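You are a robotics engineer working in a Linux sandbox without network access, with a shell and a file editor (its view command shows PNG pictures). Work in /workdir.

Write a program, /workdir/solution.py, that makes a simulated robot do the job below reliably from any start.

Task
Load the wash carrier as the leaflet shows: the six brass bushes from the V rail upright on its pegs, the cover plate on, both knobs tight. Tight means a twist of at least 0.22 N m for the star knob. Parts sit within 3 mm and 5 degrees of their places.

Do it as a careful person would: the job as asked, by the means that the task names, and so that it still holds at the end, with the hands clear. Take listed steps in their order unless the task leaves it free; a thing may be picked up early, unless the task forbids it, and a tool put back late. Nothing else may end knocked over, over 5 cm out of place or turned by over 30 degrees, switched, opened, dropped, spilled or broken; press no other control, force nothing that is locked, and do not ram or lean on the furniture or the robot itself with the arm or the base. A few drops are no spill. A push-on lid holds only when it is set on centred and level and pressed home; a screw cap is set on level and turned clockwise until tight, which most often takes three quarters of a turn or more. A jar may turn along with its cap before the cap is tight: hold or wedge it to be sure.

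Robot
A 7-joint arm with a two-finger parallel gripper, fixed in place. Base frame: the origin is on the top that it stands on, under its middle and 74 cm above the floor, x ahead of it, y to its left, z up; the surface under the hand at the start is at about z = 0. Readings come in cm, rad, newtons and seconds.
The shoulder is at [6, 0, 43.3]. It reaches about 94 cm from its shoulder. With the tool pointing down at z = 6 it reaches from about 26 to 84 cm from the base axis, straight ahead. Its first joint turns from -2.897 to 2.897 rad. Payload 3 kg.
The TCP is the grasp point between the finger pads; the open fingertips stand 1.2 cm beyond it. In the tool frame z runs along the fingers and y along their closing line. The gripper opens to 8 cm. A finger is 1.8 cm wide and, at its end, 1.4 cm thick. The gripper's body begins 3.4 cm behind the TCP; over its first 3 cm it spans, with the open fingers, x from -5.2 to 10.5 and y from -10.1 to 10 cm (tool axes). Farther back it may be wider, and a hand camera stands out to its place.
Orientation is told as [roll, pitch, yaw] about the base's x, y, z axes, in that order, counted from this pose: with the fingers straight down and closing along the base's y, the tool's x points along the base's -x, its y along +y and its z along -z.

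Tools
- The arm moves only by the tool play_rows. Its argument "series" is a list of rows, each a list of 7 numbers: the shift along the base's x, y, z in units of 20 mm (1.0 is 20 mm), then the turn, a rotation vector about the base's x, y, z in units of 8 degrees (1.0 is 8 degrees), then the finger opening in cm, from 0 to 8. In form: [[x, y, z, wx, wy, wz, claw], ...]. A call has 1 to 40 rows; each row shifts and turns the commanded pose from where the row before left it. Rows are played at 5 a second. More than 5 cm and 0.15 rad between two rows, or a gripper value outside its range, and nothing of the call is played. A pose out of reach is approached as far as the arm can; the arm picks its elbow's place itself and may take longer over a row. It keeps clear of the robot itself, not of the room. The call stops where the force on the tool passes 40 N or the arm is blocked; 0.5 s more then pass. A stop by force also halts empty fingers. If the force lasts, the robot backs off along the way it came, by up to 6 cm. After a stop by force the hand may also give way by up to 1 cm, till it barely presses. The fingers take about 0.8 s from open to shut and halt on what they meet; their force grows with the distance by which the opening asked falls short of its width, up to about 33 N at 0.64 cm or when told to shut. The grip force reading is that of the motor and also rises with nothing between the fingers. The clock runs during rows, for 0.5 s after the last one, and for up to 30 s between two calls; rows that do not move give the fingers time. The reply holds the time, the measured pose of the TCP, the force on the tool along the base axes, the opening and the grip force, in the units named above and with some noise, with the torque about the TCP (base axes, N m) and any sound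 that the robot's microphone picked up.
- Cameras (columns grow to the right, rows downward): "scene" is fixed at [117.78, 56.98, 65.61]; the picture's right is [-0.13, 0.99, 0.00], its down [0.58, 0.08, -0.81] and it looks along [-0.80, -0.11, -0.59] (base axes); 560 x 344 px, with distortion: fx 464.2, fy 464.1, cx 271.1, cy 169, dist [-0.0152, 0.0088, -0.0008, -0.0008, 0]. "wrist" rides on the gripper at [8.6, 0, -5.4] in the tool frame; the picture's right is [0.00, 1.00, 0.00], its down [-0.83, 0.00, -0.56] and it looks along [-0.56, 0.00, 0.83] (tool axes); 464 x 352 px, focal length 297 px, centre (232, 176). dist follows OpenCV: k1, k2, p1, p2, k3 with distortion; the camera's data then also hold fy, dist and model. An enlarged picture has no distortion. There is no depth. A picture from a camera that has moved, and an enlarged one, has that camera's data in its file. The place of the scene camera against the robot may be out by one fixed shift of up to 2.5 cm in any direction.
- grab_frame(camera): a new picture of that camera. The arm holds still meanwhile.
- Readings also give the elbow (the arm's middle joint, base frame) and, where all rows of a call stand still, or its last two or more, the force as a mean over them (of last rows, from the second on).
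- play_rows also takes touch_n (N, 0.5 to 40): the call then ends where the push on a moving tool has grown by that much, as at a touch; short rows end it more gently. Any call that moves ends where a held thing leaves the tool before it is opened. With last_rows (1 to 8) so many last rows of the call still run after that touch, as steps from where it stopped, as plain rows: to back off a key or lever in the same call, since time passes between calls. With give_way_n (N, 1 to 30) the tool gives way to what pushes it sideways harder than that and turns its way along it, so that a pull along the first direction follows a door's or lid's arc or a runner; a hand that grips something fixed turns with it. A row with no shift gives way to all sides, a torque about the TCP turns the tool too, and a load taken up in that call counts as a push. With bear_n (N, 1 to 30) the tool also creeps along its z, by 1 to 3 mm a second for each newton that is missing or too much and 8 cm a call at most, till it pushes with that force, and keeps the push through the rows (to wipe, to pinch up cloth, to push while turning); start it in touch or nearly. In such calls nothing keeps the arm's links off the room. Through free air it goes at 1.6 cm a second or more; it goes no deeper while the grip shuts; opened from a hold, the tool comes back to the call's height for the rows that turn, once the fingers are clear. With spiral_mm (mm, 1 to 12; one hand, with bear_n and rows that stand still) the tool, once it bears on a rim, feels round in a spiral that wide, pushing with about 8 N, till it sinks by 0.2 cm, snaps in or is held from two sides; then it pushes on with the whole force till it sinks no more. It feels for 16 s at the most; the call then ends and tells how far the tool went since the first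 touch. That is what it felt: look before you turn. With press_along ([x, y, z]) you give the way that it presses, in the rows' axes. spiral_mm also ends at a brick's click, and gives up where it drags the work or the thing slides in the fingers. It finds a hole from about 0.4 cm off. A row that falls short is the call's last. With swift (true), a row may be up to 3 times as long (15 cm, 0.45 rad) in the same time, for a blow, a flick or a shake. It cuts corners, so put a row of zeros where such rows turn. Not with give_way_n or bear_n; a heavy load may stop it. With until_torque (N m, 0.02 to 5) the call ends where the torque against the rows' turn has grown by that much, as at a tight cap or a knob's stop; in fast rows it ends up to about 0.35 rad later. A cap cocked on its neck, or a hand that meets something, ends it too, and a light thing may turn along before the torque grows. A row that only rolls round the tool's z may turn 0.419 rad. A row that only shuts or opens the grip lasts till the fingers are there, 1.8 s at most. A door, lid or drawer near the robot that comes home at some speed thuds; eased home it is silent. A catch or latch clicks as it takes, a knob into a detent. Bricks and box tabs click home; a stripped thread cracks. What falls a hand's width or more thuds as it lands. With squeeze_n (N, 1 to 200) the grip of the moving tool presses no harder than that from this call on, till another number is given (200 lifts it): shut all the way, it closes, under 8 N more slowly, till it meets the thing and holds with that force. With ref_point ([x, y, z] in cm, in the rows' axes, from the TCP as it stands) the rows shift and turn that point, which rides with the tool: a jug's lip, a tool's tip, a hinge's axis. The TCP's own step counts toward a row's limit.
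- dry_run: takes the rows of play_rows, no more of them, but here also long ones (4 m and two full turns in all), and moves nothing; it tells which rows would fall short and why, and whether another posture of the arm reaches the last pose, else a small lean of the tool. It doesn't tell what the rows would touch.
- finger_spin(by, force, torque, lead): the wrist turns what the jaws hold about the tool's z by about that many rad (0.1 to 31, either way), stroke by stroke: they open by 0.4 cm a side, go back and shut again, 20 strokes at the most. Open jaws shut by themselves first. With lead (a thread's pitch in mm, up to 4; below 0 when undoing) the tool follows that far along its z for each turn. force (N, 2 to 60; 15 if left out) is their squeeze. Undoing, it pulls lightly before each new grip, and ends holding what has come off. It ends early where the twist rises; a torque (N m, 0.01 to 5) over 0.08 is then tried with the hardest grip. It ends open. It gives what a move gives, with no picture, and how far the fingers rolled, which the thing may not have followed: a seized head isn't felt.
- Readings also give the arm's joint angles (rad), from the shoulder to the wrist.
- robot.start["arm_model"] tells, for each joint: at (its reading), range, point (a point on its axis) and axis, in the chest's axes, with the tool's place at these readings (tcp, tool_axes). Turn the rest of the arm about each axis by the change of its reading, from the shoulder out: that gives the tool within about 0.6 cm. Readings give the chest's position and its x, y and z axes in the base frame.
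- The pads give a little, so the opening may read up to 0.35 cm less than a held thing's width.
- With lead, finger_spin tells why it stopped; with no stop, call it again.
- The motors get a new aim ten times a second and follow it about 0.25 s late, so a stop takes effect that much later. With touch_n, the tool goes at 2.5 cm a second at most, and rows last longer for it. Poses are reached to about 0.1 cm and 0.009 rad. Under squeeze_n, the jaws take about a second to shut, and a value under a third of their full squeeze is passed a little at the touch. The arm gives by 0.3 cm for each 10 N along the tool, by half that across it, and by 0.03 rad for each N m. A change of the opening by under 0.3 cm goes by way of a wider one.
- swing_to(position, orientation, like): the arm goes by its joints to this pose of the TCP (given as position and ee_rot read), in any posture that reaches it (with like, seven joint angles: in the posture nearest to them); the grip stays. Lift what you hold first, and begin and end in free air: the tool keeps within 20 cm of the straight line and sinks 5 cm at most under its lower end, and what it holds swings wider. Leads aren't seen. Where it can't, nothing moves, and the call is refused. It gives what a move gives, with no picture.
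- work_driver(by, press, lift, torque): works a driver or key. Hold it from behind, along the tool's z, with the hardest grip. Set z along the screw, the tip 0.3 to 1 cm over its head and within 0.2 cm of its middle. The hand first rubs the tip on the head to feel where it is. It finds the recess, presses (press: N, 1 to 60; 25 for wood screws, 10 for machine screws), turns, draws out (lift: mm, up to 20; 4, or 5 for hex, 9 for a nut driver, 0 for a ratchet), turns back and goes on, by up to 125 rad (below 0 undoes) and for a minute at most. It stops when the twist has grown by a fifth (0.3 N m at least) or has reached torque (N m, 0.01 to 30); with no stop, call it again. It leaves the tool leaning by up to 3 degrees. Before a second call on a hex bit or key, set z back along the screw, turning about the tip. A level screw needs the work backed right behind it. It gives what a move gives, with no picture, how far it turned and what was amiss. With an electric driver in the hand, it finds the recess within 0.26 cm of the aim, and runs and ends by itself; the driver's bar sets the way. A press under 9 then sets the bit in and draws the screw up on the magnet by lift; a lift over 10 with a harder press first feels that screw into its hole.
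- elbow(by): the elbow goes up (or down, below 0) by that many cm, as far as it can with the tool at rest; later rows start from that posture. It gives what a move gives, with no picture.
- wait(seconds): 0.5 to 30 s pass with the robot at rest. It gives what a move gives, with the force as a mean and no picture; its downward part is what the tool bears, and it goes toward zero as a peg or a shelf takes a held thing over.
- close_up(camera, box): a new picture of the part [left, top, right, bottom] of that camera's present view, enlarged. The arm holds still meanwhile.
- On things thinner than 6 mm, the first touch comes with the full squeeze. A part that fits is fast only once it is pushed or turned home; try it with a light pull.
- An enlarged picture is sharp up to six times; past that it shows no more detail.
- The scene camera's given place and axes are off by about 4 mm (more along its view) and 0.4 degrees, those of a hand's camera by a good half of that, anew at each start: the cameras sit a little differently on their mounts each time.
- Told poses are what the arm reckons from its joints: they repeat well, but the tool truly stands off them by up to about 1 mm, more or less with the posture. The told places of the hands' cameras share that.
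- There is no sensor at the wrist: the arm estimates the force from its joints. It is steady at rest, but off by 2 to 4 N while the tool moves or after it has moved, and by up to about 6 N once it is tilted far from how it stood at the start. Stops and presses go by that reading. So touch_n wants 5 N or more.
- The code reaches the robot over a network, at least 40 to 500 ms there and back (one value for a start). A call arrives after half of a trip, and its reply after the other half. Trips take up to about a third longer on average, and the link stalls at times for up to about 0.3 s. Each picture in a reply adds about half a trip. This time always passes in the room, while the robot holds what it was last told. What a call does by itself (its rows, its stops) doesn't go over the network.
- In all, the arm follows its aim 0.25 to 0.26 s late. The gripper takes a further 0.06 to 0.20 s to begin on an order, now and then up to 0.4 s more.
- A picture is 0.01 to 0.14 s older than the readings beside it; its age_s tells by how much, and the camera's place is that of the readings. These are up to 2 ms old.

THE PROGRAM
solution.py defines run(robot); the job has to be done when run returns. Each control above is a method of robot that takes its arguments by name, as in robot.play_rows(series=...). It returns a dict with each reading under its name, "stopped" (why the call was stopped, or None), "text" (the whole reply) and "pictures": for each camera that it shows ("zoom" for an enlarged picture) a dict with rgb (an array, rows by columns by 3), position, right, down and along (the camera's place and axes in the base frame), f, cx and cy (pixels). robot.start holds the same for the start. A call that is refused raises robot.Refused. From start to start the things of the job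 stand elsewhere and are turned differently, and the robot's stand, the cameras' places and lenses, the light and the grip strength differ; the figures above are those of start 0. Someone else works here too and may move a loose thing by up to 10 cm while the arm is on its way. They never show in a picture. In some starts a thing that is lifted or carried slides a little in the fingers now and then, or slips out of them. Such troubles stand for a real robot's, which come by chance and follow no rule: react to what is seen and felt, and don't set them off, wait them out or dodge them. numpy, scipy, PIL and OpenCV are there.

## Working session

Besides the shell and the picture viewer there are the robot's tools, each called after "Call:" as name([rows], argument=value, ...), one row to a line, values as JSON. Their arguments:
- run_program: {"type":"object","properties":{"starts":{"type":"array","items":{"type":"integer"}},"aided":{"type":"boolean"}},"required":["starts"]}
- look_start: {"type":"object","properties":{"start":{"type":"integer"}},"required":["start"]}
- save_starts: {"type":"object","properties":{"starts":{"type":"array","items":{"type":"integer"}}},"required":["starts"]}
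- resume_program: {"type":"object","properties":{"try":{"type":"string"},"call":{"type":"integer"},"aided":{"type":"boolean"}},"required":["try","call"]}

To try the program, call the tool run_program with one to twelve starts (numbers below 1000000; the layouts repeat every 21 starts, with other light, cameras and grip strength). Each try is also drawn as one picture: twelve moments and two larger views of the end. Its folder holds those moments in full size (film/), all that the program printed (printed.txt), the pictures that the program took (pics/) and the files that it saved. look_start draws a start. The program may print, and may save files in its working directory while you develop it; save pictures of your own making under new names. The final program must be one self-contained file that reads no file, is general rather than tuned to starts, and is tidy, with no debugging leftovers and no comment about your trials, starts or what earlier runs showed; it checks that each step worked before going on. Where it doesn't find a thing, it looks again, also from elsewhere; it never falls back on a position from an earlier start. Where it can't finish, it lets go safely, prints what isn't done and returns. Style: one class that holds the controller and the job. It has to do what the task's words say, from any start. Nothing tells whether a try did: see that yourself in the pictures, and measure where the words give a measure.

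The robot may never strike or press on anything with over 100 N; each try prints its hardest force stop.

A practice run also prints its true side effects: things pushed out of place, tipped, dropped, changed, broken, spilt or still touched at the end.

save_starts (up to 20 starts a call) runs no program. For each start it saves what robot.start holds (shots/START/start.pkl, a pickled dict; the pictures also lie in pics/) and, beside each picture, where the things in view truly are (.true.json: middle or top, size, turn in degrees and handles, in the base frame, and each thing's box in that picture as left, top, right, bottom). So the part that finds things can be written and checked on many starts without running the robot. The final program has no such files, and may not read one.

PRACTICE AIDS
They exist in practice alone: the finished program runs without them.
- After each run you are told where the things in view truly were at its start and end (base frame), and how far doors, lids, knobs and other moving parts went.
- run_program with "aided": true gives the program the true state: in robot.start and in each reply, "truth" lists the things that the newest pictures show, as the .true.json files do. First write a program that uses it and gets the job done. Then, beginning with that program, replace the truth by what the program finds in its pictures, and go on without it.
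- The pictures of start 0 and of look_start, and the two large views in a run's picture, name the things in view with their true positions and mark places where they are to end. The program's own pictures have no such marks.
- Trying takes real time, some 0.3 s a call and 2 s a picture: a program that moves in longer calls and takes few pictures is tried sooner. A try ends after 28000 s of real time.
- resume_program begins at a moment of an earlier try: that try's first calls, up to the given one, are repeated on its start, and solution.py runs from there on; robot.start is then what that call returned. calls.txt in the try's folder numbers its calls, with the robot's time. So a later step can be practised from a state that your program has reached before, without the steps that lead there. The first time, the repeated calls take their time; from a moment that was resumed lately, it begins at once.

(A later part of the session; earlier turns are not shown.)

```bash
cd /workdir && ls src && wc -l src/* && cat src/00_head.py src/10_arm.py
```

```text
00_head.py
10_arm.py
20_vision.py
30_find.py
40_job.py
41_cover.py
42_knob.py
49_work.py
90_run.py
dev_tail.py
   258 src/00_head.py
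   364 src/10_arm.py
   317 src/20_vision.py
   277 src/30_find.py
   210 src/40_job.py
   145 src/41_cover.py
   216 src/42_knob.py
    63 src/49_work.py
     4 src/90_run.py
   117 src/dev_tail.py
  1971 total
"""Loads the wash carrier: six bushes upright on its pegs, the cover plate on, both star knobs tight.

Lengths are in cm and angles in rad. A pose is a 4 x 4 matrix in the robot's base frame.
"""
import collections
import contextlib
import copy
import functools
import itertools

import cv2
import numpy as np
from scipy import ndimage
from scipy.optimize import least_squares
from scipy.spatial.transform import Rotation

UP = np.array([0.0, 0.0, 1.0])
TOOL_DOWN = np.diag([-1.0, 1.0, -1.0])
DEG = np.pi / 180

BUSH_RADIUS, BUSH_BORE, BUSH_LENGTH, BUSH_PITCH, BUSH_CHAMFER = 2.72, 2.02, 6.7, 7.6, 0.13
RAIL_AXIS_HEIGHT, RAIL_HALF_LENGTH, WALL_DISTANCE = 5.95, 24.2, 36.0
CARRIER_HALF, CARRIER_TOP = (15.5, 8.0), 1.4
PEGS = np.array([[x, y] for y in (4.3, -4.3) for x in (-8.6, 0.0, 8.6)])
PEG_TOP, PEG_RADIUS = 3.6, 2.0
STUDS = np.array([[-13.8, 0.0], [13.8, 0.0]])
STUD_TOP, STUD_RADIUS, THREAD_PITCH = 10.3, 0.4, 0.125
COVER_HALF, COVER_THICKNESS, COVER_HOLE = (15.54, 7.335), 0.74, 1.46
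COVER_SEAT = CARRIER_TOP + BUSH_LENGTH
KNOB_SEAT, KNOB_START = COVER_SEAT + 0.65, STUD_TOP - 0.78
HANDLE_HALF, HANDLE_MIDDLE, HANDLE_TOP = (4.8, 0.8), 3.7, 4.4
KNOB_RADIUS, KNOB_HOLE, KNOB_HEIGHT, KNOB_PROFILE = 1.9, 0.41, 2.2, (1.9, 1.68, 1.42, 1.68)
HUB_RADIUS, HUB_LENGTH, STAR_MIDDLE = 0.92, 0.8, np.array([0.0, 0.0, 1.5])
LEAFLET_HALF_WIDTH, LEAFLET_LENGTH, LEAFLET_LEAN = 21.0, 30.6, 30 * DEG

TOUCH, TWIST, LONGEST_STRETCH = 13.0, 0.35, 71.2
WIDTH = {'bush': 5.35, 'cover': 1.6, 'knob': 3.5}
OPENING = {'bush': 7.5, 'cover': 4.5, 'knob': 5.6, 'holes': 7.2}
LEANS = np.array([0, 8, -8, 16, -16, 23, -23, 30, -30, -36, -42, -47]) * DEG
MOST_LEAN = {'bush': 66 * DEG, 'knob': 46 * DEG}
GRIP_HEIGHT = {'bush': BUSH_LENGTH - 1.3, 'cover': HANDLE_MIDDLE, 'knob': 2.1}
BODY = {'bush': (BUSH_RADIUS, -BUSH_LENGTH / 2, BUSH_LENGTH / 2), 'knob': (KNOB_RADIUS, 0.0, KNOB_HEIGHT)}

MAT_COLOUR = np.array([83.0, 110.0, 92.0], np.float32)
CELL = 0.5
CHART = np.stack(np.meshgrid(np.arange(-50, 125, CELL), np.arange(-115, 115, CELL), 0.0, indexing='ij'), -1)[:, :, 0]


def turn(axis, angle):
    """The rotation matrix for an angle about an axis."""
    return Rotation.from_rotvec(unit(axis) * angle).as_matrix()


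def unit(vector):
    vector = np.asarray(vector, float)
    return vector / np.linalg.norm(vector, axis=-1, keepdims=True)


def pose(position=(0, 0, 0), rotation=np.eye(3)):
    result = np.eye(4)
    result[:3, :3], result[:3, 3] = rotation, position
    return result


def flat(x, y, yaw, z=0.0):
    """The pose of something that stands level."""
    return pose((x, y, z), turn(UP, yaw))


def tool_pose(position, heading, lean=0.0, roll=0.0):
    """A tool pose: fingers leaning toward `heading`, the camera behind them, rolled about that direction."""
    return pose(position, turn(UP, heading) @ turn((1, 0, 0), roll) @ turn((0, 1, 0), -lean) @ TOOL_DOWN)


def level(frame, z=0.0):
    """The level pose at a frame's place and heading."""
    return flat(*frame[:2, 3], yaw_of(frame), z)


def lying(x, y, yaw, z):
    """The pose of a bush whose axis, its z, lies level along a heading."""
    return flat(x, y, yaw, z) @ pose(rotation=np.array([[0.0, 0, 1], [1, 0, 0], [0, 1, 0]]))


def shifted(frame, by):
    return pose(frame[:3, 3] + by, frame[:3, :3])


def place(frame, points):
    """Points given in a frame, in the axes that the frame is given in."""
    return np.asarray(points, float) @ frame[:3, :3].T + frame[:3, 3]


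def inverse(frame):
    return pose(-frame[:3, :3].T @ frame[:3, 3], frame[:3, :3].T)


def yaw_of(frame):
    return np.arctan2(frame[1, 0], frame[0, 0])


def wrap(angle, period=2 * np.pi):
    return (angle + period / 2) % period - period / 2


def tilt_of(frame):
    return np.arccos(np.clip(frame[2, 2], -1, 1))


def between(start, end, share):
    """The pose at a share of the straight way between two poses."""
    way = Rotation.from_matrix(end[:3, :3] @ start[:3, :3].T).as_rotvec()
    return pose(start[:3, 3] + share * (end[:3, 3] - start[:3, 3]),
                Rotation.from_rotvec(way * share).as_matrix() @ start[:3, :3])


def apart(start, end):
    """The distance and the angle between two poses."""
    return (np.linalg.norm(end[:3, 3] - start[:3, 3]),
            Rotation.from_matrix(end[:3, :3] @ start[:3, :3].T).magnitude())


def shell(low, high, step=0.7):
    """Points on the surface of a box."""
    axes = [np.linspace(a, b, max(2, int(np.ceil((b - a) / step)) + 1)) for a, b in zip(low, high)]
    grid = np.stack(np.meshgrid(*axes, indexing='ij'), -1).reshape(-1, 3)
    return grid[(np.isclose(grid, low) | np.isclose(grid, high)).any(1)]


def ring(radius, z=0.0, count=24, centre=(0, 0)):
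    angles = np.arange(count) * 2 * np.pi / count
    return np.c_[centre[0] + radius * np.cos(angles), centre[1] + radius * np.sin(angles), np.full(count, z)]


def block(frame, low, high):
    """A box as a solid: its pose, its half sizes and the radius that rounds its outline."""
    low, high = np.array(low, float), np.array(high, float)
    return frame @ pose((low + high) / 2), (high - low) / 2, 0.0


def post(frame, centre, radius, bottom, top):
    """A cylinder along a frame's z as a solid."""
    return frame @ pose((*centre, (bottom + top) / 2)), np.array([0, 0, (top - bottom) / 2]), radius


def corners_of(solid):
    """Points whose convex hull holds a solid."""
    frame, half, radius = solid
    return place(frame, (shell(-half, half, 999)[:, None] + ring(radius * 1.08, 0, 8)).reshape(-1, 3))


def distance_to(solids, points):
    """The distance of each point from the nearest solid; below zero inside one."""
    nearest = np.full(points.shape[:-1], 99.0, np.float32)
    points = points.astype(np.float32)
    for frame, half, radius in solids:
        frame = frame.astype(np.float32)
        beyond = np.abs((points - frame[:3, 3]) @ frame[:3, :3]) - half.astype(np.float32)
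        x, y, z = beyond[..., 0], beyond[..., 1], beyond[..., 2]
        side = np.hypot(np.maximum(x, 0), np.maximum(y, 0)) + np.minimum(np.maximum(x, y), 0) - np.float32(radius)
        nearest = np.minimum(nearest, np.hypot(np.maximum(side, 0), np.maximum(z, 0))
                             + np.minimum(np.maximum(side, z), 0))
    return nearest


def circle_edge(radius, z, centre=(0, 0), count=32, hole=False):
    """Edge points round a circle; each row holds a point, the edge's direction and the way out of the material."""
    outward = ring(1.0, 0.0, count)
    return np.c_[ring(radius, z, count, centre), np.cross(UP, outward), -outward if hole else outward]


def polygon_edge(corners, z, step, trim):
    """Edge points along a polygon whose corners run anticlockwise."""
    corners = np.c_[corners, np.full(len(corners), z)]
    rows = []
    for a, b in zip(corners, np.roll(corners, -1, 0)):
        along = unit(b - a)
        points = np.linspace(a + trim * along, b - trim * along, max(2, int(np.linalg.norm(b - a) / step)))
        rows.append(np.c_[points, np.tile(np.r_[along, np.cross(along, UP)], (len(points), 1))])
    return np.vstack(rows)


def rectangle(half):
    return np.array([[-1, -1], [1, -1], [1, 1], [-1, 1]]) * half


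def nudge(values):
    """The small motion for a shift and a rotation vector."""
    return pose(values[:3], Rotation.from_rotvec(values[3:6]).as_matrix())


def spread(frame, *steps):
    """Poses about a frame: all combinations of the shifts along and the turns about its axes."""
    steps = steps + ((0.0,),) * (6 - len(steps))
    values = np.stack(np.meshgrid(*steps, indexing='ij'), -1).reshape(-1, 6)
    motions = np.tile(np.eye(4), (len(values), 1, 1))
    motions[:, :3, :3], motions[:, :3, 3] = Rotation.from_rotvec(values[:, 3:]).as_matrix(), values[:, :3]
    return frame @ motions


def span(reach, step):
    """Evenly spaced values from -reach to reach."""
    return np.linspace(-reach, reach, 2 * int(round(reach / step)) + 1)


def ramp(values, low, high):
    return np.clip((values - low) / (high - low), 0, 1)


def whiteness(rgb):
    return np.minimum(rgb[..., 0], rgb[..., 2])


def brightness(rgb):
    return rgb[..., 1]


def blueness(rgb):
    return rgb[..., 2] - rgb[..., 0]


def goldness(rgb):
    return 1.5 * rgb[..., 0] - rgb[..., 2]


def shine(rgb):
    return 2 * rgb[..., 0] - rgb[..., 2]


def greenness(rgb):
    return (rgb[..., 1] - (rgb[..., 0] + rgb[..., 2]) / 2) / (rgb[..., 1] + 10)


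def colour_classes(rgb):
    """For each kind of surface, how much each pixel looks like it, from 0 to 1."""
    rgb = cv2.GaussianBlur(rgb, (0, 0), 0.8)
    red, green, blue = np.moveaxis(rgb, 2, 0)
    tint, greenish = (red - blue) / (np.maximum(red, blue) + 10), ramp(greenness(rgb), 0.07, 0.13)
    neutral = ramp(np.abs(tint), 0.24, 0.16)
    return {'mat': greenish * ramp(np.abs(tint + 0.09), 0.25, 0.17) * ramp(green, 45, 65),
            'white': (1 - greenish) * neutral * ramp(whiteness(rgb), 105, 130),
            'dark': (1 - greenish) * neutral * ramp(green, 135, 115),
            'blue': ramp(-tint, 0.28, 0.4) * ramp(blue, 60, 90),
            'brass': ramp(tint, 0.06, 0.16) * ramp(red, 85, 115) * ramp(red - green, -25, -10)
            * ramp(green - blue, 10, 20)}


STAR = ring(1.0) * np.tile(KNOB_PROFILE, 6)[:, None]
SURFACE = {'cover': shell((*np.negative(COVER_HALF), 0), (*COVER_HALF, COVER_THICKNESS), 1.5),
           'bush': np.vstack([ring(BUSH_RADIUS, z, 12) for z in span(BUSH_LENGTH / 2, 1.7)]),
           'knob': np.vstack([ring(HUB_RADIUS, 0.0, 12), ring(1.8, HUB_LENGTH, 12), ring(1.8, KNOB_HEIGHT, 12)])}


def resting(name, frame, floor=0.0):
    """A thing's pose, raised or lowered till its lowest point is at the floor's height."""
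    return shifted(frame, UP * (floor - place(frame, SURFACE[name])[:, 2].min()))


class CarrierLoader:
    """The controller and the job."""

    def __init__(self, robot):
        self.robot = robot
        self.load_arm_model(robot.start)
        self.opening = 8.0
        self.holding, self.held, self.load = None, None, np.zeros((0, 3))
        self.note(robot.start)
        self.gain, self.mount, self.calibrated = np.ones(3, np.float32), np.eye(4), False
        self.view = self.as_view(robot.start['pictures']['wrist'])
        self.camera_on_tool = inverse(self.tool) @ self.view['told']
        self.rail = self.carrier = self.cover = self.leaflet = None
        self.bushes, self.knobs, self.clutter, self.false_knobs = [], [], None, []
        self.mat = self.bench = None
        self.filled, self.knobs_on, self.stud_axes, self.good_places = [], [], {}, []
        self.aim, self.failed_poses = self.tool, []
        self.parking_tries, self.cover_on, self.tight = {0: 3, len(PEGS): 3}, False, False

    # ------------------------------------------------------------------ the arm's model

    def load_arm_model(self, start):
        model = start['arm_model']
        chest = pose(start['chest position'], np.array(start['chest axes']).T)
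        self.model_angles = np.array(model['at'])
        self.low, self.high = np.array(model['range']).T
        self.joint_points = place(chest, model['point'])
        self.joint_axes = unit(np.array(model['axis']) @ chest[:3, :3].T)
        self.model_tool = chest @ pose(model['tcp'], Rotation.from_matrix(np.array(model['tool_axes']).T).as_matrix())
        self.shoulder = self.joint_points[0]
        self.wrist_on_tool = place(inverse(self.model_tool), self.joint_points[4])
        camera = pose((9.4, 0, -6.8), turn((0, 1, 0), -34 * DEG))
        self.hand_body = np.vstack([
            shell((-1.9, -10.1, -5.0), (1.9, 10.1, -3.4)), shell((-2.8, -10.2, -11.5), (2.8, 10.2, -6.5), 1.5),
            shell((-5.3, -2.2, -8.3), (-2.9, 2.2, -4.4)), place(camera, shell((-1.3,) * 3, (1.3,) * 3)),
            np.linspace((3, 0, -9), (8, 0, -7), 6), shell((-4.3, -9.3, -15.5), (4.3, 0, -11.5), 2.0),
            ring(4.6, -11.4, 16)])

    def chain(self, postures):
        """For each posture: the tool's pose, a point on each joint's axis, and the axes."""
        count = len(postures)
        rotation, offset = np.tile(np.eye(3), (count, 1, 1)), np.zeros((count, 3))
        points, axes = np.empty((count, 7, 3)), np.empty((count, 7, 3))
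        for joint, (point, axis) in enumerate(zip(self.joint_points, self.joint_axes)):
            points[:, joint], axes[:, joint] = rotation @ point + offset, rotation @ axis
            angle = (postures[:, joint] - self.model_angles[joint])[:, None, None]
            cross = np.cross(np.eye(3), axis)
            rotation = rotation @ (np.eye(3) + np.sin(angle) * cross + (1 - np.cos(angle)) * (cross @ cross))
            offset = points[:, joint] - rotation @ point
        moved = np.tile(np.eye(4), (count, 1, 1))
        moved[:, :3, :3], moved[:, :3, 3] = rotation, offset
        return moved @ self.model_tool, points, axes

    def solve(self, targets, seeds, rounds=40, relax=True):
        """Postures for the target poses, each found from its seed, and which of them get there."""
        postures = np.array(seeds, float)
        middle, half = (self.high + self.low) / 2, (self.high - self.low) / 2
        for step in range(rounds + 1):
            tools, points, axes = self.chain(postures)
            error = np.c_[(targets[:, :3, 3] - tools[:, :3, 3]) / 30,
                          Rotation.from_matrix(targets[:, :3, :3] @ tools[:, :3, :3].transpose(0, 2, 1)).as_rotvec()]
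            if step == rounds:
                return postures, np.abs(error).max(1) < 1e-3
            rates = np.concatenate([np.cross(axes, tools[:, None, :3, 3] - points) / 30, axes], 2)
            spread = rates @ np.linalg.inv(rates.transpose(0, 2, 1) @ rates + 2e-3 * np.eye(6))
            change = (spread @ error[..., None])[..., 0]
            if relax and step < rounds - 8:
                wish = -np.sign(postures - middle) * np.maximum(np.abs(postures - middle) - (half - 0.45), 0)
                wish[:, 2] -= 0.15 * postures[:, 2]
                change += wish - (spread @ (rates.transpose(0, 2, 1) @ wish[..., None]))[..., 0]
            change *= np.minimum(1, 0.4 / (np.abs(change).max(1, keepdims=True) + 1e-9))
            postures = np.clip(postures + change, self.low + 0.03, self.high - 0.03)

    def seeds(self, target):
        """Some postures from which to look for a way to reach a pose."""
        offset = target[:3, 3] - self.shoulder
        bearing = np.arctan2(offset[1], offset[0])
        twist = wrap(bearing - np.arctan2(-target[0, 1], target[1, 1]) + 0.8) - 0.8
        reach = np.clip((np.hypot(*offset[:2]) - 30) / 50, 0, 1)
        plain = np.array([bearing, 0.2 + reach, 0, 2.6 - 1.6 * reach, 0, 0.6, twist])
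< truncated lines 361-390 >
....35, 0), (RAIL_HALF_LENGTH, 2.35, 4.2))]
            found += [block(self.rail, (end - 0.3, -2, 0), (end + 0.3, 2, 4.55)) for end in (-23.9, 23.9)]
        if self.leaflet is not None:
            board = self.leaflet @ pose(rotation=turn((1, 0, 0), -LEAFLET_LEAN))
            found.append(block(board, (-LEAFLET_HALF_WIDTH, 0, 0), (LEAFLET_HALF_WIDTH, 4, LEAFLET_LENGTH)))
            found.append(block(self.leaflet, (-LEAFLET_HALF_WIDTH, 9, 0), (LEAFLET_HALF_WIDTH, 19.5, 15)))
        if self.carrier is not None and 'carrier' not in without:
            found.append(block(self.carrier, (*np.negative(CARRIER_HALF), 0), (*CARRIER_HALF, CARRIER_TOP)))
            if 'pegs' not in without:
                found += [post(self.carrier, peg, PEG_RADIUS, 0, PEG_TOP) for peg in PEGS]
        if self.carrier is not None and 'loaded' not in without:
            found += [post(self.carrier, PEGS[peg], BUSH_RADIUS, CARRIER_TOP, COVER_SEAT) for peg in self.filled]
        if self.carrier is not None and 'studs' not in without:
            found += [post(self.carrier, stud, STUD_RADIUS + 0.2, CARRIER_TOP, STUD_TOP) for stud in STUDS]
            found += [post(self.carrier, STUDS[stud], KNOB_RADIUS, COVER_SEAT, STUD_TOP + 1) for stud in self.knobs_on]
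        if self.cover is not None and self.holding != 'cover':
            if 'plate' not in without:
                found.append(block(self.cover, (*np.negative(COVER_HALF), 0), (*COVER_HALF, COVER_THICKNESS)))
            if 'handle' not in without:
                found.append(block(self.cover, (*np.negative(HANDLE_HALF), 0), (*HANDLE_HALF, HANDLE_TOP)))
        found += [post(bush, (0, 0), BUSH_RADIUS, -BUSH_LENGTH / 2, BUSH_LENGTH / 2)
                  for bush in self.bushes['bush' in without:]]
        found += [post(knob, (0, 0), KNOB_RADIUS, 0, KNOB_HEIGHT) for knob in self.knobs['knob' in without:]]
        return found

    @staticmethod
    def fingers(opening):
        half = opening / 2
        one = np.vstack([shell((-0.95, half, -0.6), (0.95, half + 1.45, 1.2), 0.5),
                         shell((-1.0, half + 0.8, -1.6), (1.0, half + 2.0, -0.6)),
                         shell((-1.05, half + 1.2, -3.4), (1.05, half + 2.6, -1.9))])
        return np.vstack([one, one * (1, -1, 1)])

    def room(self, tools, points, solids):
        """For each tool pose, the least distance between points that ride with the tool and the solids."""
        tools = np.asarray(tools)
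        reach = np.linalg.norm(points, axis=1).max() + 4
        near = [solid for solid in solids if distance_to([solid], tools[:, :3, 3]).min() < reach]
        return np.concatenate([
            distance_to(near, points @ part[:, :3, :3].transpose(0, 2, 1) + part[:, None, :3, 3]).min(1)
            for part in np.array_split(tools, len(tools) // 50 + 1)])

    def arm_room(self, postures, solids):
        """For each posture, the least distance between the arm's links and the solids or the upper arm."""
        tools, points, axes = self.chain(postures)
        elbow, wrist, tcp, along = points[:, 3], points[:, 4], tools[:, :3, 3], tools[:, :3, 2]
        balls = np.stack([elbow, (elbow + wrist) / 2, wrist, wrist + 5 * axes[:, 5], wrist - 5 * axes[:, 5],
                          tcp - 15 * along, tcp - 20 * along, tcp - 25 * along], 1)
        radii = np.array([8, 6.5, 6, 5, 5, 4.6, 4.8, 4.8])
        outer = (distance_to(solids, balls) - radii).min(1)
        upper = self.shoulder + np.linspace(0, 0.7, 5)[:, None, None] * (points[:, 2] - self.shoulder)
        inner = np.linalg.norm(balls[None, :, 2:] - upper[:, :, None], axis=3) - radii[2:] - 6.5
        return np.minimum(outer, inner.min((0, 2)))

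    def stretch(self, tools):
        """For each tool pose, how far from the shoulder the wrist has to be."""
        along = tools[..., :3, 2]
        way = self.shoulder - tools[..., :3, 3] - self.wrist_on_tool[2] * along
        aside = np.linalg.norm(np.cross(way, along), axis=-1) - np.hypot(*self.wrist_on_tool[:2])
        return np.hypot(aside, (way * along).sum(-1))

    def strain(self, postures):
        """A cost for postures near the joints' ends or full stretch, with the elbow aside or the wrist turned over."""
        margin = np.minimum(postures - self.low, self.high - postures)
        return (12 * (np.maximum(0.35 - margin, 0) ** 2).sum(1) + 0.4 * postures[:, 2] ** 2
                + 3 * np.maximum(0.9 - postures[:, 3], 0) + 5 * np.maximum(0.25 - postures[:, 5], 0)
                + 1.5 * np.maximum(np.abs(postures[:, 4]) - 1.6, 0))

    # ------------------------------------------------------------------ planning

    def plans(self, options, opening, without=(), load=None, least=0.15, keep=60):
        """The options that the arm can carry out, the best first.

        An option is a dict with its 'cost' and its 'poses': the first is where the arm swings to, the others follow
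        in straight lines. Each plan gains 'posture' (at the first pose) and 'room'. An option costs more if one like it
        has ended in a setback.
        """
        if not options:
            return []
        solids, all_solids = self.solids(without), self.solids({'bush', 'knob'}.intersection(without))
        ways = np.array([[between(a, b, share) for a, b in zip(option['poses'], option['poses'][1:])
                          for share in (0.0, 0.45, 0.75)] + [option['poses'][-1]] for option in options])
        count, length = ways.shape[:2]
        tips = self.fingers(opening) if load is None else np.vstack([self.fingers(opening), load])
        tip_room = self.room(ways.reshape(-1, 4, 4), tips, solids).reshape(count, length).min(1)
        body_room = self.room(ways[:, -1], self.hand_body, all_solids)
        good = np.flatnonzero(np.minimum(tip_room, body_room) > least)
        if len(good):
            body_room[good] = self.room(ways[good].reshape(-1, 4, 4), self.hand_body,
                                        all_solids).reshape(-1, length).min(1)
        room = np.minimum(tip_room, body_room)
        costs = (np.array([option['cost'] for option in options]) + 4 * np.maximum(0.8 - tip_room, 0)
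                 + 3 * np.maximum(1.2 - body_room, 0))
        for failed in self.failed_poses:
            costs += 1.5 * (np.abs(ways[:, -1] - failed)[:, :3] < (0.3, 0.3, 0.3, 3.0)).all((1, 2))
        order = [index for index in np.argsort(costs) if room[index] > least]
        found = []
        for first in range(0, len(order), keep):
            batch = order[first:first + keep]
            seeds = np.array([self.seeds(ways[index, -1]) for index in batch])
            owner = np.repeat(batch, seeds.shape[1])
            postures, reached = self.solve(ways[owner, -1], seeds.reshape(-1, 7))
            owner, postures = owner[reached], postures[reached]
            strain = np.zeros(len(owner))
            for step in range(length - 1, -1, -1):
                if not len(owner):
                    break
                postures, reached = self.solve(ways[owner, step], postures, 10, relax=False)
                clear = self.arm_room(postures, all_solids)
                strain = np.maximum(strain, self.strain(postures) + 0.7 * np.maximum(4 - clear, 0))
                reached &= clear > 1.0
                owner, postures, strain = owner[reached], postures[reached], strain[reached]
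            total = costs[owner] + strain + 0.25 * np.linalg.norm(postures - self.joints, axis=1)
            for index in set(owner):
                best = np.flatnonzero(owner == index)[total[owner == index].argmin()]
                found.append({**options[index], 'posture': postures[best], 'room': room[index], 'cost': total[best]})
            if found and first + keep < len(order):
                if min(plan['cost'] for plan in found) < costs[order[first + keep]] + 1:
                    break
        return sorted(found, key=lambda plan: plan['cost'])

    def swing_is_clear(self, start, end, solids, points, tight_ends):
        """Whether the arm can go from one posture to another by its joints.

        The ends that are marked as tight may lie nearer to things than the rest of the way.
        """
        postures = np.linspace(start, end, int(np.abs(end - start).max() / 0.05) + 4)
        tools = self.chain(postures)[0]
        ends = tools[[0, -1], :3, 3]
        distances = np.linalg.norm(tools[:, None, :3, 3] - np.linspace(*ends, 30), axis=2)
        if distances.min(1).max() > 17 or tools[:, 2, 3].min() < ends[:, 2].min() - 4:
            return False
        for room, wanted in ((self.arm_room(postures, solids), 2.0), (self.room(tools, points, solids), 3.0)):
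            for index in np.array([0, -1])[list(tight_ends)]:
                wanted = np.minimum(wanted, room[index] - 0.3 + 0.08 * distances[:, index])
            if (room < wanted).any():
                return False
        return True

    def route(self, goal):
        """The postures by way of which the arm gets to a posture, or None."""
        solids = self.solids()
        points = np.vstack([self.hand_body[::3], self.fingers(self.opening)[::3], self.load])
        if self.swing_is_clear(self.joints, goal, solids, points, (True, True)):
            return [goal]
        ends = np.array([self.joints, goal])
        stops = []
        for posture, tool in zip([*ends, ends.mean(0)], self.chain(np.vstack([ends, ends.mean(0)]))[0]):
            outward = unit((tool[:3, 3] - self.shoulder) * (1, 1, 0))
            radius = np.hypot(*(tool[:3, 3] - self.shoulder)[:2])
            for rise in (0, 6, 13, 22):
                target = shifted(tool, UP * rise + outward * np.clip(50 - radius, -rise, rise))
                stop, reached = self.solve(target[None], posture[None], 20, relax=False)
                if reached[0] and self.arm_room(stop, solids)[0] > 2:
                    stops.append(stop[0])
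            bearing = np.arctan2(outward[1], outward[0])
            twist = np.clip(posture[4] + posture[6], self.low[6] + 0.2, self.high[6] - 0.2)
            stops += [np.array([bearing, -0.1, 0, 2.2, *wrist])
                      for wrist in ((0, 1.0, posture[6]), (0, 0.3, twist), posture[4:] * (1, 0.3, 1))]
        nodes = [self.joints, goal, *stops]
        queue, done = [(0.0, [0])], set()
        while queue:
            queue.sort(key=lambda item: item[0] + np.abs(nodes[item[1][-1]] - goal).max())
            cost, way = queue.pop(0)
            last = way[-1]
            if last in done or (last and not self.swing_is_clear(nodes[way[-2]], nodes[last], solids, points,
                                                                 (way[-2] == 0, last == 1))):
                continue
            if last == 1:
                return [nodes[index] for index in way[1:]]
            done.add(last)
            queue += [(cost + 0.6 + np.abs(nodes[last] - node).max(), way + [index])
                      for index, node in enumerate(nodes) if index not in done]
        return None

    # ------------------------------------------------------------------ moving

    def note(self, reply):
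        """Takes over the readings of a reply."""
        self.reply = reply
        self.tool = pose(reply['position'], Rotation.from_euler('xyz', reply['ee_rot']).as_matrix() @ TOOL_DOWN)
        self.joints = np.array(reply['joint angles'])
        self.gap = reply['finger_gap']
        self.force = np.array(reply['wrist_force'])
        self.stopped = reply['stopped']
        if self.holding and self.gap < 0.6 * WIDTH[self.holding]:
            lost, self.holding, self.held, self.load = self.holding, None, None, np.zeros((0, 3))
            raise RuntimeError(f'the {lost} slipped out of the fingers')

    def swing(self, goal):
        """Swings to a posture through free air, by rows where the robot won't swing; tells whether it got there."""
        for stop in self.route(goal) or []:
            way = self.chain(np.linspace(self.joints, stop, int(np.abs(stop - self.joints).max() / 0.4) + 3))[0]
            angles = Rotation.from_matrix(way[-1, :3, :3] @ TOOL_DOWN).as_euler('xyz')
            try:
                self.note(self.robot.swing_to(position=way[-1, :3, 3].tolist(), orientation=angles.tolist(),
                                              like=stop.tolist()))
            except self.robot.Refused:
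                if not self.in_reach(way[1:]):
                    return False
                self.move(*way[1:], speed=15.0)
            self.need(not self.stopped, f'a swing was stopped ({self.stopped})')
        distance, angle = apart(self.tool, self.chain(goal[None])[0][0])
        return distance < 1.0 and angle < 0.05

    def in_reach(self, poses):
        """Whether the robot agrees to go through the poses from where it stands."""
        return 'would fall short' not in self.robot.dry_run(series=self.rows(poses, 25.0, 1.5)[:40])['text']

    def rows(self, poses, speed=10.0, spin=0.55):
        """Rows that lead through poses in straight lines, at a speed in cm/s and a rate of turn in rad/s."""
        rows, last = [], self.tool
        for target in poses:
            distance, angle = apart(last, target)
            count = int(np.ceil(5 * max(distance / speed, angle / spin, 0.01)))
            shift = (target[:3, 3] - last[:3, 3]) / 2
            twist = Rotation.from_matrix(target[:3, :3] @ last[:3, :3].T).as_rotvec() / (8 * DEG)
            shares = np.r_[0.4, np.ones(count - 1), 0.6] if count > 1 else np.ones(1)
            rows += [[*(shift * share).tolist(), *(twist * share).tolist(), self.opening]
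                     for share in shares / shares.sum()]
            last = target
        return rows

    def play(self, rows, **options):
        """Plays rows; tells whether all of them ran."""
        for first in range(0, len(rows), 40):
            self.note(self.robot.play_rows(series=rows[first:first + 40], **options))
            if self.stopped:
                return False
        return True

    def move(self, *poses, speed=10.0, spin=0.55, **options):
        """Moves in straight lines; tells whether the tool got to the last pose."""
        ran = self.play(self.rows(poses, speed, spin), **options)
        distance, angle = apart(self.tool, poses[-1])
        return ran and distance < 0.5 and angle < 0.04

    def grip(self, opening, **options):
        self.opening = float(opening)
        self.play([[0.0] * 6 + [self.opening]], **options)

    def go(self, plans, tries=6):
        """Swings to the first plan's start from which the robot agrees to do the rest; gives that plan or None."""
        for plan in plans[:tries]:
            if self.swing(plan['posture']) and (len(plan['poses']) == 1 or self.in_reach(plan['poses'][1:])):
                self.aim = plan['poses'][-1]
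                return plan
        return None

    @staticmethod
    def need(condition, setback):
        """Ends the present step with a setback unless the condition holds."""
        if not condition:
            raise RuntimeError(setback)
```

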